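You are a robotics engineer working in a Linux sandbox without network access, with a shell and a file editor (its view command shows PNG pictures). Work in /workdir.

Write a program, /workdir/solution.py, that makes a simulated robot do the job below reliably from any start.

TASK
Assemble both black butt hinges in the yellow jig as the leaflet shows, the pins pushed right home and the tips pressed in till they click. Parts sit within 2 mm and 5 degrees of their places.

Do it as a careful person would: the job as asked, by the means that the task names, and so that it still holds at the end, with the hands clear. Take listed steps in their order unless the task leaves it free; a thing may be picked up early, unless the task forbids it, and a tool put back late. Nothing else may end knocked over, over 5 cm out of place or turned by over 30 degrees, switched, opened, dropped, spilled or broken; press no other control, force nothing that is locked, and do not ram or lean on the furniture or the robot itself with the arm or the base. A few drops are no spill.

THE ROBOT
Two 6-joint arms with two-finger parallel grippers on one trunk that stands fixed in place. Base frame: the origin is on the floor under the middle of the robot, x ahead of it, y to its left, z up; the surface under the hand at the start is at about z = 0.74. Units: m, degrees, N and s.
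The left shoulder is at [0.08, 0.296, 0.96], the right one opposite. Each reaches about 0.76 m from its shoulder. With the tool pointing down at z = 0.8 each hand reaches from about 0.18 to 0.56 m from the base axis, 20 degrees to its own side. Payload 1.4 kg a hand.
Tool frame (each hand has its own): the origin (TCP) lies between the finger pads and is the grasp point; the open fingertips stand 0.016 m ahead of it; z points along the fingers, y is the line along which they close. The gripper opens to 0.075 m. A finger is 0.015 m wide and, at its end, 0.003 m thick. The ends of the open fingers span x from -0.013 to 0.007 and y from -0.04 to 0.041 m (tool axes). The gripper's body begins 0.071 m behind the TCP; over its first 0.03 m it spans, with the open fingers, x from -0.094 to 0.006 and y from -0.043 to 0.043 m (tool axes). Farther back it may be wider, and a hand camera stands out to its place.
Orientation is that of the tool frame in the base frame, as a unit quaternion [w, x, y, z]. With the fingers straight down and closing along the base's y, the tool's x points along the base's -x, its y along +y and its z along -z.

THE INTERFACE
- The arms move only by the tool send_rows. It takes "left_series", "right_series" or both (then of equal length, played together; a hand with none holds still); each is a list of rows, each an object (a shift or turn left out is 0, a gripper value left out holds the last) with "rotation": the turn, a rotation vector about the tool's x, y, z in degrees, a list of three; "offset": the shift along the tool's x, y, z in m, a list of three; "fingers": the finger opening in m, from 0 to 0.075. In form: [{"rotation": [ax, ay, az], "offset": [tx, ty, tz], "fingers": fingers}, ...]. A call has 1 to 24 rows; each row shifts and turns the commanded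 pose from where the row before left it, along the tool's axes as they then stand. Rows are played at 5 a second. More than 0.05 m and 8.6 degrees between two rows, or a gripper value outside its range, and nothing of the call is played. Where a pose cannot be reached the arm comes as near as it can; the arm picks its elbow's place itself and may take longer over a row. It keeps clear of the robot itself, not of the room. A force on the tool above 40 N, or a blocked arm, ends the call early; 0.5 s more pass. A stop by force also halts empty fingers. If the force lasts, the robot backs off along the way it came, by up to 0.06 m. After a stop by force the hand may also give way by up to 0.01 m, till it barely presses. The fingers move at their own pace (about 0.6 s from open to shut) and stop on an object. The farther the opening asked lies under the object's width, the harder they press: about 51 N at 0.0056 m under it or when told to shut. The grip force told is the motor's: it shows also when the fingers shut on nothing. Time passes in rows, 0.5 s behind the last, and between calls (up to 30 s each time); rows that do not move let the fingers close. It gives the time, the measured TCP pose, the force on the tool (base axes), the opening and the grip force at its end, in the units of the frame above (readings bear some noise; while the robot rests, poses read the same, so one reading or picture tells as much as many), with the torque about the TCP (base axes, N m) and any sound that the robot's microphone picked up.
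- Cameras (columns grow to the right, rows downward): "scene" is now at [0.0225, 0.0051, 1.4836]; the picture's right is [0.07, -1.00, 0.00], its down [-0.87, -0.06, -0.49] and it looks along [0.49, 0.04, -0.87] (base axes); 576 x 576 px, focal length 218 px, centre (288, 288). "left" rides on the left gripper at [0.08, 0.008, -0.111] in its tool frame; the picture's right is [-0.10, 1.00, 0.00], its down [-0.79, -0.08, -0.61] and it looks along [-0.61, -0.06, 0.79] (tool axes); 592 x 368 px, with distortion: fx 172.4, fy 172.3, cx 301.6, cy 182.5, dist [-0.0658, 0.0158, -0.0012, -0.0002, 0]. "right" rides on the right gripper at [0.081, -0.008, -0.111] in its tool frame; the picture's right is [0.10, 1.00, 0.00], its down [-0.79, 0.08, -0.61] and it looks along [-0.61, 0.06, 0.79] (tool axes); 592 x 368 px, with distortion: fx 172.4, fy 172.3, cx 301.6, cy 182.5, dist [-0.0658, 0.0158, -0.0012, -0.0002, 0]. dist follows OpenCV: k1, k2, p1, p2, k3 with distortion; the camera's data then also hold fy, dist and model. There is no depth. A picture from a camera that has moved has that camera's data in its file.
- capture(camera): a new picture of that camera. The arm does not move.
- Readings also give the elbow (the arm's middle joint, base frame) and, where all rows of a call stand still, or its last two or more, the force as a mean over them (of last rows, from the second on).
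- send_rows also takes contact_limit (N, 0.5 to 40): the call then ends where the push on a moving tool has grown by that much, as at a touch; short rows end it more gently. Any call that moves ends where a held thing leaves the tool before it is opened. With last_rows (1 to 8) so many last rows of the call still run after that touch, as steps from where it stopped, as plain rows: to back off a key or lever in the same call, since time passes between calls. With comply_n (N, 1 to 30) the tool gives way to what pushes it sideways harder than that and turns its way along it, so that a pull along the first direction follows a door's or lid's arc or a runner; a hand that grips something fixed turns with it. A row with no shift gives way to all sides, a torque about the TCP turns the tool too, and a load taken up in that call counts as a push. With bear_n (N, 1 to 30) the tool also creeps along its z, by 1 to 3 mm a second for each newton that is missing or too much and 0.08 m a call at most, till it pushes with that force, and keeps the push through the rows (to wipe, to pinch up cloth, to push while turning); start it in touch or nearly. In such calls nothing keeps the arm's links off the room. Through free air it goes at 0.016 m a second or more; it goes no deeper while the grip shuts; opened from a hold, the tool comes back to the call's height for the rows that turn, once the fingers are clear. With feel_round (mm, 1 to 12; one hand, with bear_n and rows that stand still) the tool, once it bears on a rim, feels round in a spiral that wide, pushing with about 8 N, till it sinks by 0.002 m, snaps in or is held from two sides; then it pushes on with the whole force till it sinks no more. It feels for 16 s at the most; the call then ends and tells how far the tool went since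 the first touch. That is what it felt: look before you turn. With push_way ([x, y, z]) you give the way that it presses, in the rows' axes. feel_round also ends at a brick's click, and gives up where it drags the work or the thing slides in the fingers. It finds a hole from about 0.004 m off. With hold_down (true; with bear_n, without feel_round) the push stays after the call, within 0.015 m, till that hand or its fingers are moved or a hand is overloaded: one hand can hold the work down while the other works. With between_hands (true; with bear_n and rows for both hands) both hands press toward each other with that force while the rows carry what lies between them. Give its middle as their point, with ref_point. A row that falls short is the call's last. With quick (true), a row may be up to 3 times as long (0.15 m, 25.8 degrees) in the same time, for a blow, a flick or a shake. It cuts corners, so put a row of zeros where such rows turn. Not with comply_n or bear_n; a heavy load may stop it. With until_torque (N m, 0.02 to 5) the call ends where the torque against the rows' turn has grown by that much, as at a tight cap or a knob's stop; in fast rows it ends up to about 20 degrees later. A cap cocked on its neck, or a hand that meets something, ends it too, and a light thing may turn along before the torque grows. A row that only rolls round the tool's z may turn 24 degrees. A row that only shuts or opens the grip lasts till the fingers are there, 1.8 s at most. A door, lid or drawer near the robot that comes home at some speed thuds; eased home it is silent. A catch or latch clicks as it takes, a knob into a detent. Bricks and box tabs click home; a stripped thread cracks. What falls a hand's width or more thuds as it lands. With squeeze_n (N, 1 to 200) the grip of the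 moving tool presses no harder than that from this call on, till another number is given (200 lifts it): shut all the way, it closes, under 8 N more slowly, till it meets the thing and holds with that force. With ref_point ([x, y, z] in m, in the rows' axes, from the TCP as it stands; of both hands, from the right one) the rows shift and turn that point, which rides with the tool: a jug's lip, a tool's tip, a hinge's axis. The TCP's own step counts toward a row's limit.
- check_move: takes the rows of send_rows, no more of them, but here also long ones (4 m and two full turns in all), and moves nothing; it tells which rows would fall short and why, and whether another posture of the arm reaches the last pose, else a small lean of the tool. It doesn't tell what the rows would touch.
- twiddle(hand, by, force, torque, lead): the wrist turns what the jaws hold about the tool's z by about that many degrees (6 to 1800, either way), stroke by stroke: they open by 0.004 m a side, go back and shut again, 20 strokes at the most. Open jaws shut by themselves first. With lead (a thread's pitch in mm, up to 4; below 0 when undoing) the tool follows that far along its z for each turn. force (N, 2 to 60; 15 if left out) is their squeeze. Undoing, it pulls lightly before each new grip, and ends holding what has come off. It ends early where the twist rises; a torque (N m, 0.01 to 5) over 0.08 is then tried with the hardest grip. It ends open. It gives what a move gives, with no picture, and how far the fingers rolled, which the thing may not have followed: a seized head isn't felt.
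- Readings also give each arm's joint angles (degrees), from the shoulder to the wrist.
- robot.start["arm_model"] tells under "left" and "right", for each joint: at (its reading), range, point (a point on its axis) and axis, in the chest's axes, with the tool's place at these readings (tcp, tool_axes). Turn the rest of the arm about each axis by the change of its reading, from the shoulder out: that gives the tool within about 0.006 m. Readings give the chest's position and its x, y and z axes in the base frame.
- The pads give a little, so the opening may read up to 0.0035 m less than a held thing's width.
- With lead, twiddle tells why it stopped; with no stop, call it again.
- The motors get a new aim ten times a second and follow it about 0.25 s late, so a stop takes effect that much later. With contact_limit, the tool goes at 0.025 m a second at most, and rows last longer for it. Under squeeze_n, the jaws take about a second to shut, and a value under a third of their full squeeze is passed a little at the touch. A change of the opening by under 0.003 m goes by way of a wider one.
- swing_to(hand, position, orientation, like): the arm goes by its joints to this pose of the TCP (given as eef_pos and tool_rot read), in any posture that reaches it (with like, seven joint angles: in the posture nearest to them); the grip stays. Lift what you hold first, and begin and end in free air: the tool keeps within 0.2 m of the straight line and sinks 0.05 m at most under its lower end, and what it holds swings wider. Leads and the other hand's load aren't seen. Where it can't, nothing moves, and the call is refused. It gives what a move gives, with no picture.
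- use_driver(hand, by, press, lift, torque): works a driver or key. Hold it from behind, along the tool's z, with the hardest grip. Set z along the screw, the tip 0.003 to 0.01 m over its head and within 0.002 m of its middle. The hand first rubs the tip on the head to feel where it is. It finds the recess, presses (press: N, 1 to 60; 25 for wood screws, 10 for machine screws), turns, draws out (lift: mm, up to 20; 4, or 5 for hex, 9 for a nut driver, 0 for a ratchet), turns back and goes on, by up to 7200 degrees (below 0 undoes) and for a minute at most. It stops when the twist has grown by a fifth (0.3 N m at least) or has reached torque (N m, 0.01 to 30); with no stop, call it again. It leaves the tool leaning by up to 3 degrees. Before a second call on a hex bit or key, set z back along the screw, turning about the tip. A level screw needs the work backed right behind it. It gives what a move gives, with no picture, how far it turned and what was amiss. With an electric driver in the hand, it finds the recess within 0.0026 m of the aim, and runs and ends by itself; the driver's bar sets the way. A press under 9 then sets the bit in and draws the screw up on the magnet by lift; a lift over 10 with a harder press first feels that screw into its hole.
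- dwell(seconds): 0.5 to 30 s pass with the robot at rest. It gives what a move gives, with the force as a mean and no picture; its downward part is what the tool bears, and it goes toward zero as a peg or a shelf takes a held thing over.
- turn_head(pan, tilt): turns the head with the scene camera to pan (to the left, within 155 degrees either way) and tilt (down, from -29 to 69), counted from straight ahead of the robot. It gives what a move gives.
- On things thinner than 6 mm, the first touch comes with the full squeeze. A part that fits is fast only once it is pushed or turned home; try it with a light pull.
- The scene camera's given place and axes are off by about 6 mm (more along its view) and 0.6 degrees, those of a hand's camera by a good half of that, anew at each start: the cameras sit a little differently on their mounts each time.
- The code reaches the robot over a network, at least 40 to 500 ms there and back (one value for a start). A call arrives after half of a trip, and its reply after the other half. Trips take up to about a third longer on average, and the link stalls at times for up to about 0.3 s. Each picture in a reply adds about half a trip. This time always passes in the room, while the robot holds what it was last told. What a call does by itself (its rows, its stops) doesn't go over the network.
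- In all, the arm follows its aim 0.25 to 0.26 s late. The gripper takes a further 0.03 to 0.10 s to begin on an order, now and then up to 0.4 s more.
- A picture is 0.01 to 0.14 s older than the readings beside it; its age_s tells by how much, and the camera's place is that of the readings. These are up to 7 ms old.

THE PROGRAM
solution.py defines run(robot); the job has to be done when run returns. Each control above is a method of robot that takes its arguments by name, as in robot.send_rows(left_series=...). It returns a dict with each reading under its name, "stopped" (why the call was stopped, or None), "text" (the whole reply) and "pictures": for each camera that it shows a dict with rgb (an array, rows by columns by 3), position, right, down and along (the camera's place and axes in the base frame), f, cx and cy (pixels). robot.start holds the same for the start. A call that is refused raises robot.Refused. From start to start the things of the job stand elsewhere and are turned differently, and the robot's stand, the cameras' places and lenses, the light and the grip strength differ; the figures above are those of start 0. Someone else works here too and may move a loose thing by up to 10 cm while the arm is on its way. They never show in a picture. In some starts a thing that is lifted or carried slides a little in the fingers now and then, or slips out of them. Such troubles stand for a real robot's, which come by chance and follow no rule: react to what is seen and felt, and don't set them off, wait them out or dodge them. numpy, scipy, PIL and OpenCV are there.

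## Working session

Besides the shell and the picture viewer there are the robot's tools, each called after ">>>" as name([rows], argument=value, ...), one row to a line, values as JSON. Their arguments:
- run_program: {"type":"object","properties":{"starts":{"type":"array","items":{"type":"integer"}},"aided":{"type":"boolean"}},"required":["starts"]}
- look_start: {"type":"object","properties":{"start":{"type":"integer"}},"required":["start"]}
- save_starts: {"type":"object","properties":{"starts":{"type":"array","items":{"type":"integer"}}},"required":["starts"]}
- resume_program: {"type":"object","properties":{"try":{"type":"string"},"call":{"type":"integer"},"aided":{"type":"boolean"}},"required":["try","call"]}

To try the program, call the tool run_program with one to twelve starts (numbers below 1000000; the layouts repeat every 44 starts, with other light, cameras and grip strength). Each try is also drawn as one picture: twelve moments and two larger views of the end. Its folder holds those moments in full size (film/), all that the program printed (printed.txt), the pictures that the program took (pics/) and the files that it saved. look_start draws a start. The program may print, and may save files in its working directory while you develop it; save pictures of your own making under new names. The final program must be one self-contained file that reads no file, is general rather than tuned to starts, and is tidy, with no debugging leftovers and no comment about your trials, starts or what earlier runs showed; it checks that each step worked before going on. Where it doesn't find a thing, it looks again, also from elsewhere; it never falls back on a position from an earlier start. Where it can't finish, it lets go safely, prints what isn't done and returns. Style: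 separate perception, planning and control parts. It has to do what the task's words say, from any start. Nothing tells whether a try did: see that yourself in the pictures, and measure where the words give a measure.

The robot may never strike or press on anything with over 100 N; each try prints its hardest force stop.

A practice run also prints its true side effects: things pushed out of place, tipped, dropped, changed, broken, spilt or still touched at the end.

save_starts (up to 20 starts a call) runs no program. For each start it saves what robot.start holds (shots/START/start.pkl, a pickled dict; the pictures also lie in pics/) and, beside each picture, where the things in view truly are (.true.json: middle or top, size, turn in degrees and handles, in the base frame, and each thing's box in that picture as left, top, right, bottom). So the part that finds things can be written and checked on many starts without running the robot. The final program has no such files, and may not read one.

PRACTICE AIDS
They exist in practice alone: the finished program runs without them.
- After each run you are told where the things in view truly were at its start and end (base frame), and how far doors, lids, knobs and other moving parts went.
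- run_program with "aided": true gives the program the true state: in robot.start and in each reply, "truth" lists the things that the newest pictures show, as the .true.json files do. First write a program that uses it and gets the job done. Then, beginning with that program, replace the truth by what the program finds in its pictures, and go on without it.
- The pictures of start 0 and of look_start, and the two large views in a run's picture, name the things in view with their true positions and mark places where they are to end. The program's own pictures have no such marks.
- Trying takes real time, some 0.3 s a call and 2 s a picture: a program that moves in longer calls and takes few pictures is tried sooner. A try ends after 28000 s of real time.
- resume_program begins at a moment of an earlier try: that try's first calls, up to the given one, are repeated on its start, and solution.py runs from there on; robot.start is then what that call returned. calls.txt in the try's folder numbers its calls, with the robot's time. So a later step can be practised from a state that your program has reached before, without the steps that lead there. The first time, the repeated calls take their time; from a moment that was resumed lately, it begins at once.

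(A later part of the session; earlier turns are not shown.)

```bash
cd /workdir && sed -n 570,1150p solution.py | head -c 29900
```

```text
class View:
    """One picture, with the hand (or head) that took it."""

    def __init__(self, picture, carrier, mount, scene, unknowns):
        self.picture, self.carrier, self.mount = picture, carrier, mount
        self.scene = scene + [carrier.body]
        self.unknowns, self.outlines = unknowns, {}
        self.covariance = carrier.root @ carrier.root.T
        self.update()

    def update(self):
        carried = self.carrier.motion()
        self.carrier.body.pose = carried @ self.carrier.mean
        self.picture.pose = self.carrier.body.pose @ self.mount
        for unknown in self.unknowns:
            unknown.body.pose = (carried if unknown.held else pose()) @ unknown.motion() @ unknown.mean

    def slopes(self, outline, unknown):
        """Pixels that the outline moves across itself for each step of an unknown."""
        pivot = apply(unknown.body.pose @ inverse(unknown.mean), unknown.pivot)
        slopes = outline.gradient(self.picture, pivot) @ unknown.root
        return -slopes if unknown is self.carrier else slopes

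    def search(self, unknown, bodies):
        """Tries many poses of an unknown, so that the fit begins at the right edges."""
        outlines = [Outline(self.picture, body, self.scene, 4.0) for body in bodies]
        outlines = [outline for outline in outlines if len(outline.points)]
        if not outlines:
            return
        slopes = np.concatenate([self.slopes(outline, unknown) for outline in outlines])
        blur = np.percentile(np.linalg.norm(slopes, axis=1), 80)
        if blur < 0.8:
            return
        reach = int(min(4 * blur + 2, 45))
        response = np.concatenate([np.clip(outline.response(self.picture, reach)[1], 0, 0.5) * outline.weight[:, None]
                                   for outline in outlines]).astype(np.float32)
        random = np.random.default_rng(len(slopes))
        mean, scatter = np.zeros(6), 1.5 * np.eye(6)
        for width in np.geomspace(np.clip(0.6 * blur, 1.2, 6), 1.2, 5):
            smooth = np.pad(cv2.GaussianBlur(response, (0, 0), sigmaX=width, sigmaY=0.01), ((0, 0), (1, 1)))
            trials = random.multivariate_normal(mean, scatter, 1500)
            cells = np.clip((2 * (trials @ slopes.T + reach) + 1.5).astype(int), 0, smooth.shape[1] - 1)
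            scores = (smooth[np.arange(len(slopes)), cells].sum(axis=1)
                      - 0.1 * np.sum((trials + unknown.steps) ** 2, axis=1))
            best = trials[np.argsort(-scores)[:50]]
            mean, scatter = best.mean(axis=0), 1.5 * np.cov(best.T)
        unknown.steps = unknown.steps + best[0]
        self.update()

    def refine(self, bodies, reaches):
        """Least squares on the edges of the bodies, for the camera and all unknowns together."""
        unknowns = [self.carrier] + self.unknowns
        for reach in reaches:
            self.outlines = {body: Outline(self.picture, body, self.scene) for body in bodies}
            for outline in self.outlines.values():
                outline.match(self.picture, reach)
            for _ in range(3):
                normal = np.eye(6 * len(unknowns))
                pull = -np.concatenate([unknown.steps for unknown in unknowns])
                for body, outline in self.outlines.items():
                    own = [unknown for unknown in unknowns if unknown.body is body]
                    moving = own if own and own[0].held else own + [self.carrier]
                    rows = np.hstack([self.slopes(outline, unknown) if unknown in moving
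                                      else np.zeros((len(outline.points), 6)) for unknown in unknowns])
                    misses = outline.misses(self.picture)
                    weights = outline.weight * outline.clear / ((0.3 * reach) ** 2 + misses ** 2)
                    weighted = outline.weighted(rows, weights)
                    normal += rows.T @ weighted
                    pull += misses @ weighted
                for unknown, step in zip(unknowns, np.linalg.solve(normal, pull).reshape(-1, 6)):
                    unknown.steps = unknown.steps + step
                self.update()
            self.covariance = self.carrier.root @ np.linalg.inv(normal)[:6, :6] @ self.carrier.root.T

    def register(self, bodies):
        """Finds the camera's pose from bodies whose poses are known; tells how well the picture agrees."""
        self.search(self.carrier, bodies)
        self.refine(bodies, (4, 3, 2))
        sizes = [self.size(body) for body in bodies]
        return np.average([self.support(body) for body in bodies], weights=sizes) if sum(sizes) > 20 else 1

    def fit(self, anchors=()):
        """Finds the unknowns, and refines the camera's pose on the anchors."""
        for unknown in self.unknowns:
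            self.search(unknown, [unknown.body])
        self.refine([*anchors, *(unknown.body for unknown in self.unknowns)], (3, 2, 2))
        return self

    def with_part(self, body, shift, turn):
        """The view, its camera taken as known, with one more body fitted into it."""
        steady = Unknown(self.carrier.body, np.zeros((6, 6)))
        return View(self.picture, steady, self.mount, self.scene[:-1] + [body], [lying(body, shift, turn)]).fit()

    def support(self, body, best=False):
        """The share of the body's outline that the picture confirms, in its worst direction or its best."""
        return self.outlines[body].confirmed(self.picture)[int(best)]

    def size(self, body):
        """How much of the body's outline the picture should show."""
        return self.outlines[body].weight.sum()


def colours_along(picture, points, across):
    """The colours of a narrow strip around each point."""
    return sample(picture.rgb, picture.project(points[:, None] + np.linspace(-2, 2, 9)[:, None] * MM * across))


def with_point_seen(view, pin):
    """A held pin's pose, swivelled about its head till its point lies where the brass ends in the picture."""
    picture, hand = view.picture, view.carrier.body
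    head, across = apply(pin.pose, -HEAD_LENGTH / 2 * Y), hand.pose[:3, 1] * np.sign(hand.pose[:3, 1] @ pin.pose[:3, 0])
    poses = [turned_about(pin.pose, head, angle * across) for angle in np.arange(-8, 12.1, 0.25) * DEG]
    rims = np.array([apply(place, PIN_LENGTH * Y) + 1.5 * MM * place[:3, 2] for place in poses])
    brass = colours_along(picture, rims, across).mean(axis=1) @ (1, 0, -0.72)
    end = np.argmin(gaussian_filter1d(brass, 3, order=1, mode="nearest"))
    eye = picture.pose[:3, 3]
    hidden = cast(eye, unit(rims - eye), [Body("hand", hand.shape[4:], hand.pose)])[1] == HIDDEN
    return pin.pose if hidden[:end + 3].any() else poses[end]


def shank_shows(picture, pin, start):
    """Whether a held pin's shank is to be seen from so far behind its shoulder on; poses are in the tool frame."""
    points = apply(pin, np.linspace(start, PIN_LENGTH - 3 * MM, 20)[:, None] * Y)
    return np.median(appearance(colours_along(picture, points, Y))[..., 1].mean(axis=1)) > 0.09


def hole_offsets(picture, leaf):
    """How far from their places the jig's yellow shows through a leaf's screw holes; infinite where it does not."""
    steps = np.arange(-4.5, 4.6, 0.25) * MM
    patch = np.stack(np.broadcast_arrays(steps[:, None], steps, 0), -1)
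    offsets = []
    for hole in SCREW_HOLES[leaf.name]:
        yellow = sample(picture.rgb, picture.project(apply(leaf.pose, hole + patch))) @ YELLOWNESS
        yellow = cv2.GaussianBlur(yellow - np.median(yellow), (0, 0), 2)
        peak = yellow.max()
        offsets.append(patch[yellow > 0.5 * peak].mean(axis=0) if peak > 3 + 3 * np.median(np.abs(yellow))
                       else np.full(3, np.inf))
    return np.array(offsets)


def head_gap(picture, seat, outward):
    """How far from its seat a head begins: there the hinge's top turns from black to brass."""
    toward = unit(np.cross(np.cross(outward, picture.pose[:3, 3] - seat), outward))
    ring = np.array([rot(angle * outward) @ toward for angle in np.linspace(-40, 40, 11) * DEG]) * KNUCKLE_RADIUS
    along = np.arange(-30, 25, 0.25) * MM
    colours = sample(picture.rgb, picture.project(seat + along[:, None, None] * outward + ring)).mean(axis=1)
    warm = np.convolve(appearance(colours)[:, 1] > 0.3, np.ones(20), "valid")[10:] == 20
    if not warm.any():
        raise Trouble("the hinge's end is not to be seen")
    around = slice(np.argmax(warm), np.argmax(warm) + 21)
    yellow = np.maximum.accumulate(colours[around] @ YELLOWNESS)
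    return np.interp((yellow[0] + yellow[-1]) / 2, yellow, along[around])


def calibrate(mount, shots):
    """Where a camera truly sits on its hand, from the fingers' outline in (picture, gap) pairs."""
    shares = np.concatenate([k + (np.arange(count) + 0.5) / count for k, count in enumerate((16, 3, 2, 8, 12))])

    def outline(gap, ahead=0.0):
        one = np.stack([np.interp(shares + ahead, np.arange(6), column) for column in FINGER_OUTLINE.T], 1)
        return np.r_[one + gap / 2 * Y, (one + gap / 2 * Y) * [1, -1, 1]]

    shifts = np.array(list(itertools.product(np.arange(-12, 12.1, 1.2), repeat=3))) * MM
    scores = -0.05 * np.sum((shifts / (4 * MM)) ** 2, axis=1)
    for picture, gap in shots:
        picture.pose = mount
        light = np.log(picture.rgb + 10)
        edges = np.linalg.norm(np.dstack([cv2.Sobel(light, -1, *way) / 8 for way in ((1, 0), (0, 1))]), axis=2)
        edges = cv2.GaussianBlur(np.minimum(edges, 0.1), (0, 0), 0.8)
        scores = scores + sample(edges, picture.project(outline(gap) - shifts[:, None])).sum(axis=1)

    root = spread(3.5, 0.35)
    steps = np.linalg.solve(root, np.r_[shifts[np.argmax(scores)], 0, 0, 0])
    confirmed = []
    for reach in (3, 2, 2, 1.5, 1.5):
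        normal, pull, confirmed = np.eye(6), -steps, []
        for picture, gap in shots:
            picture.pose = twisted(mount, root @ steps)
            points = outline(gap)
            pixels = picture.project(points)
            across = unit(picture.project(outline(gap, 0.01)) - pixels)[:, ::-1] * [1, -1]
            offsets = np.arange(-reach - 0.75, reach + 0.8, 0.25)
            light = np.log(np.maximum(profiles(picture.rgb, pixels, across, offsets), 0) + 10)
            contrast, offsets = np.linalg.norm(light[:, 6:] - light[:, :-6], axis=2), offsets[3:-3]
            nearness = np.exp(-0.5 * (offsets / reach) ** 2)
            best = np.argmax(np.minimum(contrast, 0.3 + 0.05 * contrast) * nearness, axis=1)
            misses = offsets[best] + edge_offsets(picture.rgb, pixels + across * offsets[best, None], across)
            clear = np.clip((contrast[np.arange(len(best)), best] - 0.08) / 0.2, 0, 1)
            rows = -edge_slopes(picture, points, across, picture.pose[:3, 3]) @ root
            weights = clear / ((0.25 * reach) ** 2 + misses ** 2)
            normal += rows.T @ (rows * weights[:, None])
            pull = pull + rows.T @ (weights * misses)
            confirmed.append(clear * (np.abs(misses) < 0.6))
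        steps = steps + np.linalg.solve(normal, pull)
    if np.max(confirmed, axis=0).mean() < 0.6:
        raise Trouble("a hand camera does not show its fingers clearly")
    return twisted(mount, root @ steps)


# ======================================================================================
# Perception: searching a picture for a kind of thing
# ======================================================================================

SEARCH_SPAN = 0.17      # loose parts are looked for this far around a spot


def ramp(value, low, high):
    return np.clip((value - low) / (high - low), 0, 1)


def evidence(picture, paint, bare=False):
    """For each pixel, how much it looks like the paint; on the bare table a little warmth is enough for brass."""
    light, warmth = picture.look[..., 0], picture.look[..., 1]
    if paint == WOOD:
        return ramp(warmth, 0.05, 0.15) * ramp(warmth, 0.6, 0.5)
    if paint == BLACK:
        around = cv2.morphologyEx(cv2.medianBlur(light, 5), cv2.MORPH_CLOSE, np.ones((91, 91), np.uint8))
        return ramp(around - light, 0.03, 0.1) * ramp(warmth, 0.2, 0.08)
    gleam = ramp(light - cv2.blur(light, (25, 25)), 0.05, 0.1) * ramp(warmth, 0.1, 0.2) if paint == BRASS else 0
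    return np.maximum(ramp(warmth + 0.22 * bare, 0.42, 0.55), gleam)


def brass_on_yellow(picture, plate):
    """For each pixel, how much redder or brighter it is than the yellow plate around it."""
    look = cv2.GaussianBlur(picture.look, (0, 0), 0.7)
    around = cv2.blur(look * plate[..., None], (41, 41)) / (cv2.blur(1.0 * plate, (41, 41))[..., None] + 1e-6)
    light, _, redness = np.moveaxis(look - around, -1, 0)
    return np.maximum(ramp(redness, 0.04, 0.18), ramp(light, 0.06, 0.12))


def top_view(shape, turn, cell, size):
    image = np.zeros((size, size), np.uint8)
    for solid in shape:
        corners = (solid.corners @ rot(turn * Z).T)[:, :2] / cell + size // 2
        cv2.fillConvexPoly(image, cv2.convexHull(np.round(16 * corners[:, ::-1]).astype(np.int32)), 255, cv2.LINE_AA, 4)
    return image.astype(np.float32) / 255


def likely_places(picture, field, shape, level, middle, span, turns, cell, count, rounds=1):
    """Poses at which the shape, seen from above, covers the most evidence and has the least around it.

    Each round gives up to count poses, and leaves the next one only the evidence that its best does not explain.
    """
    steps = np.arange(-span, span, cell)
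    grid = np.stack(np.broadcast_arrays(middle[0] + steps[:, None], middle[1] + steps, level), -1)
    pixels = picture.project(grid)
    flat = sample(field.astype(np.float32), pixels) * picture.shows(pixels, 0)
    extent = np.abs(np.concatenate([solid.corners for solid in shape])[:, :2]).max(axis=0)
    size = 2 * int(np.linalg.norm(extent) / cell) + 11
    kernels, places = [], []
    for turn in turns:
        inside = top_view(shape, turn, cell, size)
        ring = cv2.dilate(inside, np.ones((7, 7), np.uint8)) - inside
        kernels.append(inside / inside.sum() - 0.7 * ring / ring.sum())
    for _ in range(rounds):
        scores = [cv2.filter2D(flat, -1, kernel, borderType=cv2.BORDER_CONSTANT) for kernel in kernels]
        scores, best_turn = np.max(scores, axis=0), np.argmax(scores, axis=0)
        for rank in range(count):
            at = np.unravel_index(np.argmax(scores), scores.shape)
            if scores[at] < 0.15:
                break
            places.append(pose(grid[at], rot(turns[best_turn[at]] * Z)))
            scores[np.linalg.norm(grid - grid[at], axis=-1) < 6 * cell] = 0
            if rank == 0:
                flat[Body("guess", shape, places[-1]).distances(grid.reshape(-1, 3)).reshape(flat.shape) < 3 * cell] = 0
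    return places


def find_fixtures(picture):
    """The jig and the three holders, from a picture of the head camera."""
    fixtures = {}
    head = Unknown(Body("head", [], picture.pose), np.zeros((6, 6)))
    rows, columns = np.indices(picture.rgb.shape[:2])
    ground = picture.on_level(np.c_[columns.ravel(), rows.ravel()], TABLE_Z + 7 * MM)
    free = np.ones(rows.shape, bool)
    for name, paint in ((JIG, YELLOW), (TRAY, WOOD), (PIN_RACK, WOOD), (TIP_RACK, WOOD)):
        found = []
        for place in likely_places(picture, evidence(picture, paint) * free, SHAPES[name][:1], TABLE_Z + 10 * MM,
                                   (0.4, 0.0), 0.7, np.arange(-30, 31, 5) * DEG, 4 * MM, 5):
            body = body_of(name, shifted(place, -10 * MM * Z))
            view = View(picture, head, pose(), [*fixtures.values(), body], [lying(body, 6, 3)]).fit()
            apart = all(other.distances(body.corners()).min() > 10 * MM for other in fixtures.values())
            if apart and view.support(body) > 0.33:
                found.append((view.support(body) * view.size(body), body))
        if not found:
            raise Trouble(f"the {name} is not to be seen")
        body = fixtures[name] = max(found, key=lambda pair: pair[0])[1]
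        for known in (body, Body("leaflet", LEAFLET_SPACE, fixtures[JIG].pose)):
            free &= (known.distances(ground) > 25 * MM).reshape(free.shape)
    return fixtures


def resting_choices(picture, guess, scene):
    """The ways in which a part can rest so that the picture shows it where the guess lies."""
    seen, choices = picture.project(guess.centre()), []
    for level in TABLE_Z + np.array([22, 5, 13, 30, 38]) * MM:
        body = rested(guess.name, shifted(guess.pose, picture.on_level(seen, level)[0] - guess.centre()), scene)
        if abs(body.centre()[2] - level) < 6 * MM:
            body.pose = shifted(body.pose, picture.on_level(seen, body.centre()[2])[0] - body.centre())
            if all(np.abs(body.corners() - other.corners()).max() > 3 * MM for other in choices):
                choices.append(body)
    return choices


def within_span(part, spot, margin=0.0):
    return np.abs(part.centre() - spot).max() < SEARCH_SPAN + margin


class PartSearch:
    """Looks for loose parts of one paint in a view whose camera is registered."""

    def __init__(self, view, name, jig):
        self.view, self.picture, self.scene = view, view.picture, view.scene[:-1]
        paint, spaces = SHAPES[name][0].paint, Body("spaces", LEAFLET_SPACE + RIM_SPACE, jig.pose)
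        rows, columns = np.mgrid[1:self.picture.size[1]:3, 1:self.picture.size[0]:3]
        rays = self.picture.rays(np.c_[columns.ravel(), rows.ravel()])
        paints = cast(self.picture.pose[:3, 3], rays, view.scene + [spaces])[1]
        paints = cv2.resize(paints.reshape(rows.shape).astype(np.uint8), tuple(self.picture.size),
                            interpolation=cv2.INTER_NEAREST)
        alike = np.isin(paints, (HIDDEN, BLACK) if paint == BLACK else (HIDDEN, YELLOW, RIM, BRASS))
        bare = ~binary_dilation(paints != TABLE, np.ones((9, 9)))
        self.rim = ~binary_dilation(paints != RIM, np.ones((3, 3))) & (name == TIP)
        self.open = ~binary_dilation(alike, np.ones((3, 3))) | self.rim
        self.field = self.open * np.where(self.rim, brass_on_yellow(self.picture, self.rim),
                                          evidence(self.picture, paint, bare))

    def on_rim(self, body):
        area = self.silhouette(body)
        return self.rim[area].sum() > 0.5 * area.sum()

    def silhouette(self, body, pieces=None):
        mask = np.zeros(self.field.shape, np.uint8)
        for solid in body.shape[:pieces]:
            pixels = self.picture.project(apply(body.pose, solid.corners))
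            cv2.fillConvexPoly(mask, cv2.convexHull(np.round(16 * pixels).astype(np.int32)), 1, cv2.LINE_8, 4)
        return mask > 0

    def merit(self, body, shift, turn):
        """Fits a part into the view; tells how much its edges and its area speak for it, or against it."""
        trial = self.view.with_part(body, shift, turn * (3 if body.name == TIP else 1))
        area, head = self.silhouette(body) & self.open, self.silhouette(body, 1)
        if body.name == PIN and self.field[head].sum() <= 0.3 * head.sum():
            return -1       # without its head, a pin could lie either way round
        edges = trial.outlines[body].confirmed(self.picture) @ (0.7, 0.3)
        return (trial.size(body) * (edges + self.field[area].sum() / max(area.sum(), 1) - 1.05)
                - 0.5 * np.sum(trial.unknowns[0].steps ** 2))

    def candidates(self, names, middle, expected):
        """The (merit, part) pairs that may explain the picture; the expected parts are favoured."""
        trials = [(body.at(body.pose), slack) for body in expected for slack in (0.4, 2)]
        found = [(1.5 * self.merit(body, slack, 0.75 * slack), body) for body, slack in trials]
        for name in names:
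            for place in likely_places(self.picture, self.field, SHAPES[name], TABLE_Z + 16 * MM, middle,
                                       SEARCH_SPAN + 70 * MM, np.arange(0, 360, 6) * DEG, 2 * MM, 3, rounds=4):
                guess = body_of(name, place)
                if place[1, 1] < 0 and self.on_rim(guess):      # there its ends look alike, and it seldom turns round
                    guess.pose = turned_about(place, guess.centre(), np.pi * Z)
                for body in resting_choices(self.picture, guess, self.scene):
                    found.append((self.merit(body, 3.5, 4), body))
                    body = rested(name, body.pose, self.scene)
                    found.append((self.merit(body, 1.5, 2), body))
        return [(merit, body) for merit, body in found if merit > 0]

    def best(self, candidates):
        """The best of the candidates, without those that would cover the same pixels."""
        parts, taken = [], np.zeros(self.field.shape, bool)
        for merit, body in sorted(candidates, key=lambda pair: -pair[0]):
            area = self.silhouette(body)
            if merit > (12 if body.name in LEAVES else 1) and taken[area].mean() < 0.25:
                parts.append(body)
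                taken |= area
        return parts



# ======================================================================================
# Planning: the arm's kinematics and its errors
# ======================================================================================

FOLDED_ELBOW = 146 * DEG     # bent much more, the arm meets the robot's trunk


class Kinematics:
    """The six moving joints of one arm, from the robot's own arm model."""

    def __init__(self, start, side):
        model = start["arm_model"][side]
        self.moving = [i for i, (low, high) in enumerate(model["range"]) if high > low]
        chest = pose(start["chest position"], np.array(start["chest axes"]).T)
        self.home = np.radians(model["at"])[self.moving]
        self.limits = np.radians(model["range"])[self.moving]
        self.points = apply(chest, np.array(model["point"])[self.moving])
        self.axes = unit(np.array(model["axis"])[self.moving]) @ chest[:3, :3].T
        self.tool = chest @ pose(model["tcp"], Rotation.from_matrix(np.array(model["tool_axes"]).T).as_matrix())
        self.wrist = apply(inverse(self.tool), self.points[3])      # in the tool frame
        self.wrist_error = np.zeros(3)                              # how far it truly lies from where it is read

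    def forward(self, angles):
        """The tool's pose, and its twist for each joint's turn."""
        turn, shift = np.eye(3), np.zeros(3)
        axes, points = np.empty((6, 3)), np.empty((6, 3))
        for i in range(6):
            axes[i], points[i] = turn @ self.axes[i], turn @ self.points[i] + shift
            turn = turn @ rot(self.axes[i] * (angles[i] - self.home[i]))
            shift = points[i] - turn @ self.points[i]
        tool = pose(shift, turn) @ self.tool
        return tool, np.vstack([np.cross(axes, tool[:3, 3] - points).T, axes.T])

    def solve(self, goal, angles):
        """Joint angles for a pose, sought from the given ones; None where it is out of reach."""
        scale = np.array([1, 1, 1, 0.2, 0.2, 0.2])
        for _ in range(25):
            tool, jacobian = self.forward(angles)
            miss = np.r_[goal[:3, 3] - tool[:3, 3], cv2.Rodrigues(goal[:3, :3] @ tool[:3, :3].T)[0].ravel()] * scale
            if np.linalg.norm(miss) < 3e-5:
                return angles
            jacobian = jacobian * scale[:, None]
            step = np.linalg.solve(jacobian.T @ jacobian + 2e-5 * np.eye(6), jacobian.T @ miss)
            angles = np.clip(angles + step * min(1, 0.4 / np.abs(step).max()), *self.limits.T)
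        return None

    def posture(self, goal):
        """The usual joint angles for a true pose; None where it is out of reach."""
        return self.solve(shifted(goal, -self.wrist_error), np.radians([0, 35, 80, 45, 90, 0]))

    def strain(self, goal, spare=0):
        """Zero for a true pose in easy reach, one or more near a joint's end, infinite out of reach.

        With spare, the wrist's joints are to keep that many more degrees from their ends.
        """
        angles = self.posture(goal)
        if angles is None:
            return np.inf
        room = np.minimum(angles - self.limits[:, 0], self.limits[:, 1] - angles)
        room[2] = angles[2] - self.limits[2, 0]
        room[3:] -= spare * DEG
        lacking = np.r_[np.radians([16, 16, 65, 16, 16, 14]) - room, angles[2] - FOLDED_ELBOW]
        return float(np.sum(np.maximum(lacking / np.radians([8, 8, 14, 8, 8, 6, 4]), 0) ** 2))


class ArmError:
    """Learns from the pictures how the true tool pose differs from the reading (a Gaussian process).

    The difference is a sum of joint offsets, the joints' play, an error common to the whole
    table, and a rest that changes slowly with the posture.
    """

    OFFSETS = np.radians([1.2, 1.2, 1.2, 2.0, 2.0, 3.0])
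    PLAY = np.radians([0.2, 0.1, 0.1, 0.15, 0.25, 0.3])
    COMMON = spread(np.array([7, 7, 2]), np.array([0.3, 0.3, 1.0])) ** 2
    REST = spread(3, 0.7) ** 2

    def __init__(self, kinematics):
        self.kinematics, self.states, self.errors, self.noises = kinematics, [], [], []
        self.precision = np.zeros((0, 0))

    def state(self, angles, travel):
        return angles, travel, self.kinematics.forward(angles)[1]

    def kernel(self, a, b):
        joints = self.OFFSETS ** 2 + self.PLAY ** 2 * np.exp(-np.abs(a[1] - b[1]) / (0.5 * DEG))
        near = np.exp(-0.5 * np.sum((a[0] - b[0]) ** 2) / (25 * DEG) ** 2)
        return (a[2] * joints) @ b[2].T + self.COMMON + near * self.REST

    def learn(self, angles, travel, error, covariance):
        self.states.append(self.state(angles, travel))
        self.errors.append(error)
        self.weigh(self.noises + [covariance + spread(0.1, 0.05) ** 2])

    def distrust(self):
        """Takes all that was learnt so far as less sure."""
        if self.states:
            self.weigh([noise + self.REST for noise in self.noises])

    def weigh(self, noises):
        self.noises = noises
        self.precision = np.linalg.inv(np.block([[self.kernel(a, b) + (noise if a is b else 0) for b in self.states]
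                                                 for a, noise in zip(self.states, noises)]))

    def predict(self, angles, travel):
        """The expected error and its covariance."""
        here = self.state(angles, travel)
        if not self.states:
            return np.zeros(6), self.kernel(here, here)
        cross = np.hstack([self.kernel(here, state) for state in self.states])
        gain = cross @ self.precision
        return gain @ np.concatenate(self.errors), self.kernel(here, here) - gain @ cross.T


# ======================================================================================
# Planning: grips and viewpoints
# ======================================================================================

DOWN = np.diag([-1.0, 1.0, -1.0])
CAMERA = np.array([80, 0, -111]) * MM       # about where a hand's camera sits, in the tool frame
LEANS = np.arange(0, 51, 5) * DEG
SLANTS = np.arange(0, 41, 5) * DEG


def astride(side, lean, slant):
    """The tool's axes for fingers that close across a hinge's axis, with the camera outward.

    The fingers lean away from the robot, about that axis, and slant toward the robot's middle;
    both lengthen the reach.
    """
    return rot(-lean * Y) @ rot(-side * slant * X) @ rot(-side * np.pi / 2 * Z) @ DOWN


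def grip_on(side, along, depth, lean, slant):
    """The tool's pose in a part's axes: the pads meet the axis at y = along and reach depth beyond it."""
    axes = astride(side, 0, slant)
    pad = (FINGER_OUTLINE * [1, 0, 1] @ axes.T)[:, 1:]
    lowest = np.argmin(pad[:, 1])
    level = pad[lowest, 1] + depth
    ends = [np.interp(level, edge[:, 1], edge[:, 0]) for edge in (pad[lowest::-1], pad[lowest:])]
    return pose(axes=rot(-lean * Y)) @ pose((0, along - np.mean(ends), -level), axes)


def handles(name, side, stowing):
    """Where a part can be held, best first: the place along its axis, and the greatest depth.

    A pin or tip that is only to be stowed in its rack may also be held less deep, or by the shank.
    """
    if name in LEAVES:
        return [(side * k * KNUCKLE_PITCH, 5.5 * MM) for k in ((0, 2, -2) if name == LEAF3 else (1, -1))]
    if name == TIP:
        firm, slight = [(11.5, 9), (9.5, 4.5)], [(7, 2.5), (7, 0.5)]
    else:
        firm, slight = [(-8, 9), (-7.5, 4.5)], [(30, 6), (30, 3), (45, 3), (-7, 2.5), (60, 2.5), (-7, 0.5)]
    return np.array(firm + slight if stowing else firm) * MM


def grip_for(name, side, handle, lean, slant):
    """Leaves are held by a knuckle, as deep as the plate allows; pins and tips by the head."""
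    along, depth = handle
    if name in LEAVES:
        rise = np.sin(lean) * (1 if name == LEAF3 else -1)
        room = KNUCKLE_RADIUS - PLATE_THICKNESS + min(KNUCKLE_RADIUS * rise, (KNUCKLE_RADIUS + 2.8 * MM) * rise)
        depth = min(room / np.cos(lean), depth)
    return grip_on(side, along, depth, lean, slant)


STRADDLE = 22 * MM          # the fingers' opening on the way to and from a part
HAND_POINTS = np.concatenate([zoom(solid.corners.reshape(2, 2, 2, 3), (5, 3, 1, 1), order=1).reshape(-1, 3) for solid in
                              hand_shape(STRADDLE) + [box((55, 105), (-25, 25), (-135, -90), HIDDEN)]])


def has_room(tool, obstacles, play=0.0):
    """Whether the hand is clear of all; with play, also where it is that far off to any side, and a little low."""
    points = apply(tool, HAND_POINTS)
    if play:
        points = np.concatenate([points + (x, y, -1.2 * MM) for x, y in itertools.product((-play, play), repeat=2)])
    return points[:, 2].min() > TABLE_Z and all(body.distances(points).min() > -0.7 * MM for body in obstacles)


def resembles(a, b):
    return np.linalg.norm(twist_between(a, b) / np.repeat([10 * MM, 11 * DEG], 3)) < 1


def tipped(seat, angle):
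    """A two-knuckle leaf's pose with its outer edge on the seat and its knuckles raised."""
    edge = apply(seat, SHAPES[LEAF2][0].corners.m
```

```bash
cd /workdir && sed -n 1080,1560p solution.py | head -c 29900
```

```text
    """The tool's pose in a part's axes: the pads meet the axis at y = along and reach depth beyond it."""
    axes = astride(side, 0, slant)
    pad = (FINGER_OUTLINE * [1, 0, 1] @ axes.T)[:, 1:]
    lowest = np.argmin(pad[:, 1])
    level = pad[lowest, 1] + depth
    ends = [np.interp(level, edge[:, 1], edge[:, 0]) for edge in (pad[lowest::-1], pad[lowest:])]
    return pose(axes=rot(-lean * Y)) @ pose((0, along - np.mean(ends), -level), axes)


def handles(name, side, stowing):
    """Where a part can be held, best first: the place along its axis, and the greatest depth.

    A pin or tip that is only to be stowed in its rack may also be held less deep, or by the shank.
    """
    if name in LEAVES:
        return [(side * k * KNUCKLE_PITCH, 5.5 * MM) for k in ((0, 2, -2) if name == LEAF3 else (1, -1))]
    if name == TIP:
        firm, slight = [(11.5, 9), (9.5, 4.5)], [(7, 2.5), (7, 0.5)]
    else:
        firm, slight = [(-8, 9), (-7.5, 4.5)], [(30, 6), (30, 3), (45, 3), (-7, 2.5), (60, 2.5), (-7, 0.5)]
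    return np.array(firm + slight if stowing else firm) * MM


def grip_for(name, side, handle, lean, slant):
    """Leaves are held by a knuckle, as deep as the plate allows; pins and tips by the head."""
    along, depth = handle
    if name in LEAVES:
        rise = np.sin(lean) * (1 if name == LEAF3 else -1)
        room = KNUCKLE_RADIUS - PLATE_THICKNESS + min(KNUCKLE_RADIUS * rise, (KNUCKLE_RADIUS + 2.8 * MM) * rise)
        depth = min(room / np.cos(lean), depth)
    return grip_on(side, along, depth, lean, slant)


STRADDLE = 22 * MM          # the fingers' opening on the way to and from a part
HAND_POINTS = np.concatenate([zoom(solid.corners.reshape(2, 2, 2, 3), (5, 3, 1, 1), order=1).reshape(-1, 3) for solid in
                              hand_shape(STRADDLE) + [box((55, 105), (-25, 25), (-135, -90), HIDDEN)]])


def has_room(tool, obstacles, play=0.0):
    """Whether the hand is clear of all; with play, also where it is that far off to any side, and a little low."""
    points = apply(tool, HAND_POINTS)
    if play:
        points = np.concatenate([points + (x, y, -1.2 * MM) for x, y in itertools.product((-play, play), repeat=2)])
    return points[:, 2].min() > TABLE_Z and all(body.distances(points).min() > -0.7 * MM for body in obstacles)


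def resembles(a, b):
    return np.linalg.norm(twist_between(a, b) / np.repeat([10 * MM, 11 * DEG], 3)) < 1


def tipped(seat, angle):
    """A two-knuckle leaf's pose with its outer edge on the seat and its knuckles raised."""
    edge = apply(seat, SHAPES[LEAF2][0].corners.min(axis=0))
    return shifted(turned_about(seat, edge, -angle * seat[:3, 1]), PLATE_THICKNESS * np.sin(angle) * seat[:3, 0])


def transfer_cost(name, slant, first, second):
    """How awkward it is to take a part with one lean and to bring it with another."""
    turn, cost = second - first, (first ** 2 + second ** 2) / (60 * DEG) ** 2
    if name == LEAF3:
        return np.inf if turn else cost + (slant / (45 * DEG)) ** 2 + ((first - 12 * DEG) / (28 * DEG)) ** 4
    if name == LEAF2:
        return np.inf if turn < 0 else (cost + (slant / (35 * DEG)) ** 2 + (max(first, 0) / (9 * DEG)) ** 4
                                        + (turn / (16 * DEG)) ** 2)
    return cost + ((slant - 28 * DEG) / (20 * DEG)) ** 2


def plan_transfer(kinematics, side, part, seat, obstacles, play, shunned, stowing):
    """The grip for taking a part, and the part's pose for bringing it to a seat; None where there is none.

    The taking pose is unlike the shunned ones; with play, it has room and reach to spare. A pin or tip may
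    be turned about its axis on the way, and a two-knuckle leaf may arrive tipped, where the seat needs a
    greater lean than the grip can have. For stowing a part in its holder, the camera may stand on either side.
    """
    def taking_strain(tool):
        if any(resembles(tool, other) for other in shunned) or not has_room(tool, obstacles, play):
            return np.inf
        if play:
            return sum(kinematics.strain(shifted(tool, height * Z), spare=10) for height in (0, 50 * MM))
        return kinematics.strain(tool)

    leans = np.arange(-16, 50, 4) * DEG
    for side in (side, -side) if stowing else (side,):
        for handle in handles(part.name, side, stowing):
            plans = []
            for slant in SLANTS if handle[1] > 4 * MM else SLANTS[:3]:
                grips = [grip_for(part.name, side, handle, lean, slant) for lean in leans]
                taking = [taking_strain(tool) for tool in part.pose @ grips]
                if min(taking) == np.inf:
                    continue
                bringing = [kinematics.strain(tool) for tool in seat @ grips]
                for first, second in itertools.product(range(len(leans)), repeat=2):
                    cost = taking[first] + bringing[second] + transfer_cost(part.name, slant, *leans[[first, second]])
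                    if cost < 12:
                        plans.append((cost, grips[first], leans[second] - leans[first]))
            for _, grip, turn in sorted(plans, key=lambda plan: plan[0]):
                arrival = tipped(seat, turn) if part.name == LEAF2 else seat @ pose(axes=rot(-turn * Y))
                if has_room(arrival @ grip, obstacles):
                    return grip, arrival
    return None


def easiest(kinematics, choices):
    """Of (cost, pose) pairs, the pose with the least cost and strain together."""
    cost, tool = min(((cost + kinematics.strain(tool), tool) for cost, tool in choices), key=lambda pair: pair[0],
                     default=(np.inf, None))
    if cost > 12:
        raise Trouble("a place is out of the arm's reach")
    return tool


def viewpoint(kinematics, side, point, distance, wide=False):
    """A tool pose from which the hand's camera looks down on a point, as steeply as the reach allows.

    The camera stands beside the hand, and sees the hinges end on; for a wide view it may also
    stand on the robot's side of the hand, and then sees far to the left and right.
    """
    bearing = rot(np.arctan2(*(point - kinematics.points[0])[1::-1]) * Z)
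    stances = [(1.8 * wide + (aside / (60 * DEG)) ** 2, astride(side, lean, 0), -side * np.tan(aside))
               for lean in np.arange(0, 66, 5) * DEG for aside in np.array([0, 15, 30, 42]) * DEG if aside <= lean]
    stances += [(0, rot(-lean * Y) @ DOWN, 0) for lean in LEANS if wide]
    choices = []
    for cost, axes, aside in stances:
        ray = bearing @ axes @ unit((-0.2, aside, 1))
        choices.append((cost + (np.arccos(-ray[2]) / (30 * DEG)) ** 2,
                        pose(point - distance * ray, bearing @ axes) @ pose(-CAMERA)))
    return easiest(kinematics, choices)


def plan_push(kinematics, side, seat):
    """The tool's pose with the fingers' slanted edges against a head that is home, and where they touch."""
    def against(lean, slant):
        upper, lower = FINGER_OUTLINE[:2] * [1, 0, 1] @ astride(side, 0, slant).T
        touch = lower + (upper - lower) * 5 * MM / (upper - lower)[2]
        return seat @ pose(axes=rot(-lean * Y)) @ pose(side * HEAD_LENGTH * Y - touch, astride(side, 0, slant))

    choices = [((lean / (45 * DEG)) ** 2 + ((slant - 32 * DEG) / (15 * DEG)) ** 2, against(lean, slant))
               for lean, slant in itertools.product(LEANS, SLANTS[3:])]
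    tool = easiest(kinematics, choices)
    return tool, apply(inverse(tool) @ seat, side * HEAD_LENGTH * Y)


# ======================================================================================
# Control: one arm
# ======================================================================================

OPEN = 0.075
JOINT_STIFFNESS = np.array([80, 80, 80, 10, 10, 10])      # N m per radian
BEARING = 11                                              # N upward: more than the joints' friction shows


class Arm:
    """Moves are given in true poses; the arm turns them into commands for its soft joints."""

    def __init__(self, robot, name):
        self.robot, self.name, self.side = robot, name, 1 if name == "left" else -1
        self.kinematics = Kinematics(robot.start, name)
        self.error = ArmError(self.kinematics)
        self.angles, self.travel = self.kinematics.home, np.zeros(6)
        self.note(robot.start)
        self.command = self.reading
        self.lead = np.zeros(6)     # how far the command lies from the reading in free air
        self.mount = None           # the camera's pose in the tool frame
        self.held = None            # the part in the fingers
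        self.hold = None            # its pose in the tool frame
        self.clicks = 0             # how many snaps were heard during this arm's moves

    def note(self, reply):
        w, x, y, z = reply[f"{self.name}_tool_rot"]
        self.reading = pose(reply[f"{self.name}_eef_pos"], Rotation.from_quat([x, y, z, w]).as_matrix())
        angles = np.radians(reply[f"{self.name}_joint angles"])[self.kinematics.moving]
        self.travel = self.travel + np.abs(angles - self.angles)
        self.angles, self.reply = angles, reply
        self.gap = reply[f"{self.name}_finger_gap"]
        self.force = np.array(reply[f"{self.name}_force"])

    @property
    def tool(self):
        """The best guess of the true tool pose."""
        return twisted(self.reading, self.error.predict(self.angles, self.travel)[0])

    def learn(self, tool, covariance):
        """Takes in where a picture shows the tool to be."""
        self.error.learn(self.angles, self.travel, twist_between(self.reading, tool), covariance)
        self.kinematics.wrist_error = apply(tool - self.reading, self.kinematics.wrist)

    def reading_at(self, goal):
        """What the arm would read at a true pose."""
        reading, angles = twisted(goal, twist_between(self.tool, self.reading)), self.angles
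        for _ in range(2):
            angles = self.kinematics.solve(reading, angles)
            if angles is None:
                raise OutOfReach(f"a pose is out of the {self.name} arm's reach")
            travel = self.travel + np.abs(angles - self.angles)
            reading = twisted(goal, -self.error.predict(angles, travel)[0])
        return reading

    def call(self, control, **arguments):
        try:
            self.note(getattr(self.robot, control)(**arguments))
        except self.robot.Refused as refusal:
            self.command = twisted(self.reading, self.lead)
            raise Trouble(f"the {self.name} arm refused a move: {refusal}") from refusal
        self.clicks += any(sound in str(self.reply.get("heard")) for sound in ("snap", "click"))
        if stop := self.reply["stopped"]:
            self.command = self.reading
            raise (Blocked if "blocked" in stop else Trouble)(f"the {self.name} arm {stop}")
        if "out of reach" in self.reply["text"]:
            self.command = self.reading
            raise OutOfReach(f"the {self.name} arm fell short of a pose")

    def capture(self):
        return Picture(self.robot.capture(camera=self.name)["pictures"][self.name])

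    def swing(self, goal):
        x, y, z, w = Rotation.from_matrix(goal[:3, :3]).as_quat().tolist()
        self.call("swing_to", hand=self.name, position=goal[:3, 3].tolist(), orientation=[w, x, y, z])
        self.command = goal

    def play(self, commands, step=25 * MM, fingers=None):
        """Leads the command along straight lines, by at most step a row; a long way ends slowly."""
        rows = []
        for command in commands:
            twist = twist_between(self.command, command)
            count = int(max(np.linalg.norm(twist[:3]) / step, np.linalg.norm(twist[3:]) / (7 * DEG))) + 1
            ease = [0.55, 0.3, 0.15] if step > 10 * MM and count > 1 else [1]
            for share in [1] * (count - 1) + ease:
                following = twisted(self.command, twist * share / count)
                change, self.command = inverse(self.command) @ following, following
                rows.append({"offset": change[:3, 3].tolist(), "rotation": (rot_vector(change[:3, :3]) / DEG).tolist()})
        if fingers is not None:
            rows[0]["fingers"] = float(fingers)
        for first in range(0, len(rows), 24):
            self.call("send_rows", **{f"{self.name}_series": rows[first:first + 24]})

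    def move(self, *goals, **options):
        """Goes through true poses."""
        self.play([twisted(self.reading_at(goal), self.lead) for goal in goals], **options)

    def settle(self, goal, within=1.0, tries=5, point=(0, 0, 0)):
        """Corrects the command till a point of the tool rests within so many mm of its true goal.

        Where the hand comes to bear on something, the push is taken back.
        """
        for _ in range(tries):
            lead, tool = twist_between(self.reading, self.command), self.tool
            miss = twist_between(tool, goal)
            if self.force[2] > BEARING or np.linalg.norm((lead - self.lead)[:3]) > 32 * MM:
                self.play([twisted(self.reading, self.lead)], step=5 * MM)
                if np.linalg.norm(miss[:3]) > 2.5 * MM:
                    raise Trouble(f"something is in the {self.name} hand's way")
                return
            if (np.all(np.abs(apply(goal, point) - apply(tool, point)) < np.multiply(within, MM))
                    and np.abs(miss[3:]).max() < max(np.min(within), 0.8) * DEG):
                self.lead = (self.lead + lead) / 2
                return
            self.play([twisted(self.command, 0.7 * miss)], step=5 * MM)

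    def reach(self, goal, within=1.0, tries=5, point=(0, 0, 0), **options):
        self.move(goal, **options)
        self.settle(goal, within, tries, point)

    def fingers(self, gap):
        self.play([self.command], fingers=gap)

    def short(self, goal, way):
        """How far the tool still has to go along a way."""
        return (goal[:3, 3] - self.tool[:3, 3]) @ way

    def feed(self, goal, way, till, slack, steer):
        """Follows a line to till short of its goal; False where the tool falls behind by the slack."""
        lag = 0.0
        while (short := self.short(goal, way)) > till:
            stride = min(slack / 3, 3 * MM + short / 15, short - till + 1.5 * MM)
            aside = twist_between(self.tool, shifted(goal, -short * way))
            self.play([twisted(self.command, steer * aside + np.r_[stride * way, 0, 0, 0])], step=3 * MM)
            lag += stride - (short - self.short(goal, way))
            if lag > slack:
                return False
        return True

    def loaded(self, force, point):
        """The command at which the joints exert that much more force at a point of the tool."""
        tool, jacobian = self.kinematics.forward(self.angles)
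        torques = jacobian.T @ np.r_[force, np.cross(tool[:3, :3] @ point, force)]
        angles = self.kinematics.solve(self.command, self.angles)
        if angles is None:
            raise Trouble(f"the {self.name} arm cannot push any harder there")
        before, after = (self.kinematics.forward(angles + share * torques / JOINT_STIFFNESS)[0] for share in (0, 1))
        return twisted(self.command, twist_between(before, after))

    def press(self, goal, way, point, force, rock=0.0):
        """Raises the push step by step till a force or a click, and takes it back; False where it met nothing."""
        commands, met, clicks = [self.command], True, self.clicks
        try:
            while met and 3 * len(commands) <= force and self.clicks == clicks:
                commands.append(self.loaded(3 * way, point))
                self.play(commands[-1:], step=5 * MM)
                met = self.short(goal, way) > -(9 + 1.5 * len(commands)) * MM
            if met and rock and self.clicks == clicks:
                across = np.cross(way, Z)
                self.play([shifted(commands[-1], rock * side) for side in (-Z, Z, 2 * across, -2 * across, 0 * Z)],
                          step=3 * MM)
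            self.play(commands[-2::-1], step=8 * MM)
        except Blocked:
            self.play(commands[:1], step=3 * MM)
        return met

    def sway(self, goal, way, across):
        """Slides what bears on an edge a little to either side; True once it has sunk past the edge."""
        start, short = self.command, self.short(goal, way)
        for side in np.array([1, -1]) * np.copysign(1, self.short(goal, across)):
            for _ in range(14):
                if self.short(goal, side * across) < -5 * MM or self.short(goal, way) < short - 1.5 * MM:
                    break
                self.play([self.loaded(0.8 * side * across + 0.1 * way, np.zeros(3))], step=2 * MM)
        self.play([start], step=4 * MM)
        return self.short(goal, way) < short - 1.5 * MM


# ======================================================================================
# The job: what lies where
# ======================================================================================

ORDER = (LEAF3, LEAF2, PIN, TIP)
ATTEMPTS = 10
CLEAR_Z = TABLE_Z + 52 * MM         # nothing on the table but the leaflet stands this high
PUSHES = {PIN: 9, TIP: 15}          # N that bring a head home


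class Hinge:
    """A nest of the jig, the parts that were put in, and the names of those found to sit well."""

    def __init__(self, label, place):
        self.label, self.place, self.parts, self.checked = label, place, {}, set()

    def seat(self, name):
        """Where a part belongs; all go by the three-knuckle leaf as it lies, as far as the nest's wall lets them."""
        if name == LEAF3:
            return self.place
        x, y, z = apply(inverse(self.place), self.parts[LEAF3].pose[:3, 3])
        along = {LEAF2: 0, PIN: -HINGE_HALF_LENGTH, TIP: HINGE_HALF_LENGTH}[name]
        return self.place @ pose((max(x, -0.9 * MM) if name == LEAF2 else x, y + along, z))

    def bodies(self):
        return [*self.parts.values(), *([body_of(SHADE, self.place)] if LEAF2 in self.parts else [])]


class Bench:
    """What is known of the table, kept up to date from the pictures."""

    def __init__(self, fixtures):
        self.fixtures, self.loose = fixtures, []
        self.lost = {}              # for a kind of part, where one of them went astray
        self.taken_from = None      # where the last part was picked up
        self.missed = []            # the tool poses from which a stray part could not be taken
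        self.hinges = [Hinge(label, fixtures[JIG].pose @ pose(nest)) for label, nest in zip(("far", "near"), NESTS)]
        self.leaflet = Body("leaflet", LEAFLET_SPACE, fixtures[JIG].pose)

    def scene(self):
        return [*self.fixtures.values(), *self.loose, *(body for hinge in self.hinges for body in hinge.bodies())]

    def obstacles(self, part):
        return [self.leaflet, *(body for body in self.scene() if body is not part)]

    def slots(self, name):
        return [self.fixtures[HOLDERS[name]].pose @ pose(np.array(slot) * MM) for slot in SLOTS[name]]

    def open_seats(self, name):
        """The poses in which a leaf may have come to lie in a nest."""
        seats = [hinge.place for hinge in self.hinges if name in LEAVES and name not in hinge.parts]
        return seats + [tipped(seat, 19 * DEG) for seat in seats if name == LEAF2]

    def in_slot(self, part):
        return any(np.abs(part.corners() - part.at(slot).corners()).max() < 6 * MM for slot in self.slots(part.name))

    def left(self, name):
        """How many parts of a kind have yet to go in."""
        return sum(name not in hinge.parts for hinge in self.hinges)

    def credible(self, parts, spot):
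        """The parts around a spot, without the strays of a kind whose slots hold all that are left of it."""
        parts = [part for part in parts if within_span(part, spot)]
        stowed = [part.name for part in parts if self.in_slot(part)]
        return [part for part in parts
                if self.in_slot(part) or part.name in self.lost or stowed.count(part.name) < self.left(part.name)]

    def free_slot(self, part, near):
        """A slot with no other part in it; of two, the one near a point."""
        def crowding(slot):
            centre = part.at(slot).centre()
            room = min([np.linalg.norm(centre - other.centre()) for other in self.loose if other is not part] + [0.04])
            return 0.1 * np.linalg.norm(centre - near) - room

        return min(self.slots(part.name), key=crowding)

    def give_up(self, hinge, name):
        """A part is not in its place after all, and has to be looked for."""
        self.lost[name] = hinge.parts.pop(name).centre()
        hinge.checked.discard(name)

    def look(self, arm, spot, unknowns=(), firm=False):
        """Takes a picture, and finds in it the tool's true pose, the held part's and those of the unknowns.

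        The fixture nearest to the spot tells where the camera is; where that is very much in
        doubt, the others help. With firm, the hold is taken as known.
        """
        picture, tool = arm.capture(), arm.tool
        root = np.linalg.cholesky(arm.error.predict(arm.angles, arm.travel)[1] + spread(0.7, 0.4) ** 2)
        anchor = min(self.fixtures.values(), key=lambda body: body.distances(spot[None])[0])
        held = [arm.held] if arm.held else []
        scene = [body for body in self.scene() if np.linalg.norm(body.pose[:3, 3] - tool[:3, 3]) < 0.45] + held
        hand, views = Body("hand", hand_shape(arm.gap, 1.0), tool), []
        for doubt in (1, 2, 3.5):
            moving = [copy.copy(unknown) for unknown in unknowns]
            for part in held:
                part.pose = tool @ arm.hold
                moving.append(Unknown(part, np.zeros((6, 6)), held=True) if firm else in_hand(part, tool, doubt))
            view = View(picture, Unknown(hand.at(tool), doubt * root), arm.mount, scene, moving)
            wide = doubt * np.linalg.norm(root[:3]) > 10 * MM
            agreement = view.register([body for body in self.fixtures.values()
                                       if body is anchor or wide and body in scene])
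            view.fit([anchor])
            agreement = max(agreement, view.support(anchor))
            holding = view.support(arm.held) if held and not firm else 1
            as_expected = doubt == 1 and not wide and (agreement > 0.2 or view.support(anchor, best=True) > 0.7)
            if as_expected or agreement > 0.35:
                surprise = 0.05 * doubt + 0.01 * np.sum((doubt * view.carrier.steps) ** 2)
                views.append((min(view.size(anchor) / 100, 2) * agreement + holding - surprise, view))
            if agreement > 0.55 and holding > 0.65:
                break
        if not views:
            raise Trouble(f"the {anchor.name} is not where the {arm.name} camera should see it")
        view = max(views, key=lambda pair: pair[0])[1]
        view.update()
        tool = view.carrier.body.pose
        arm.learn(tool, view.covariance)
        if held and view.support(arm.held) > 0.4:
            arm.hold = inverse(tool) @ arm.held.pose
        return view

    def survey(self, arm, name, spot):
        """Looks down on a spot, renews the list of the loose parts around it, and gives those of that kind.

        Where a part is out of its slot, a second picture from the side settles at which height it lies.
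        """
        names = LEAVES if name in LEAVES else (name,)
        spot = np.array([min(spot[0], self.fixtures[JIG].pose[0, 3] + 60 * MM), spot[1], TABLE_Z + 22 * MM])
        above = viewpoint(arm.kinematics, arm.side, spot, 0.22, wide=True)
        travel(arm, above, fingers=OPEN)
        self.loose = [part for part in self.loose if part.name not in names or not within_span(part, spot)]
        expected = [body_of(kind, place) for kind in names for place in self.slots(kind) + self.open_seats(kind)]
        search = PartSearch(self.look(arm, spot), name, self.fixtures[JIG])
        candidates = search.candidates(names, spot, [part for part in expected if within_span(part, spot, 80 * MM)])
        found = self.credible(search.best(candidates), spot)
        if strays := [part for part in found if not self.in_slot(part)]:
            aside = 70 * MM * unit(strays[0].pose[:3, 0] * [1, 1, 0])
            places = [shifted(above, sign * aside) for sign in (-1, 1)]
            travel(arm, easiest(arm.kinematics, [(0, place) for place in places if has_room(place, [self.leaflet])]))
            second = PartSearch(self.look(arm, spot), name, self.fixtures[JIG])
            candidates = [(merit + 1.5 * second.merit(part, 0.6, 1), part) for merit, part in candidates]
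            found = self.credible(search.best(candidates), spot)
        self.loose += found
        return [part for part in found if part.name == name]


def raised(arm, tool, gap=0.0):
    """The pose lifted till the fingers, opened to at least that gap, and their load clear all on the table."""
    points = apply(tool, np.concatenate([solid.corners for solid in hand_shape(max(gap, arm.gap))[:4]]))
    if arm.held:
        points = np.r_[points, arm.held.at(tool @ arm.hold).corners()]
    return shifted(tool, max(CLEAR_Z - points[:, 2].min(), 0) * Z)


def lift(arm, gap=0.0):
    """Takes the hand up, clear of all on the table; at the end of its reach, it leans as it rises."""
    above = raised(arm, arm.tool, gap)
    if above[2, 3] < arm.tool[2, 3] + 4 * MM:
        return
    try:
        arm.reach(above, within=5, step=12 * MM)
```

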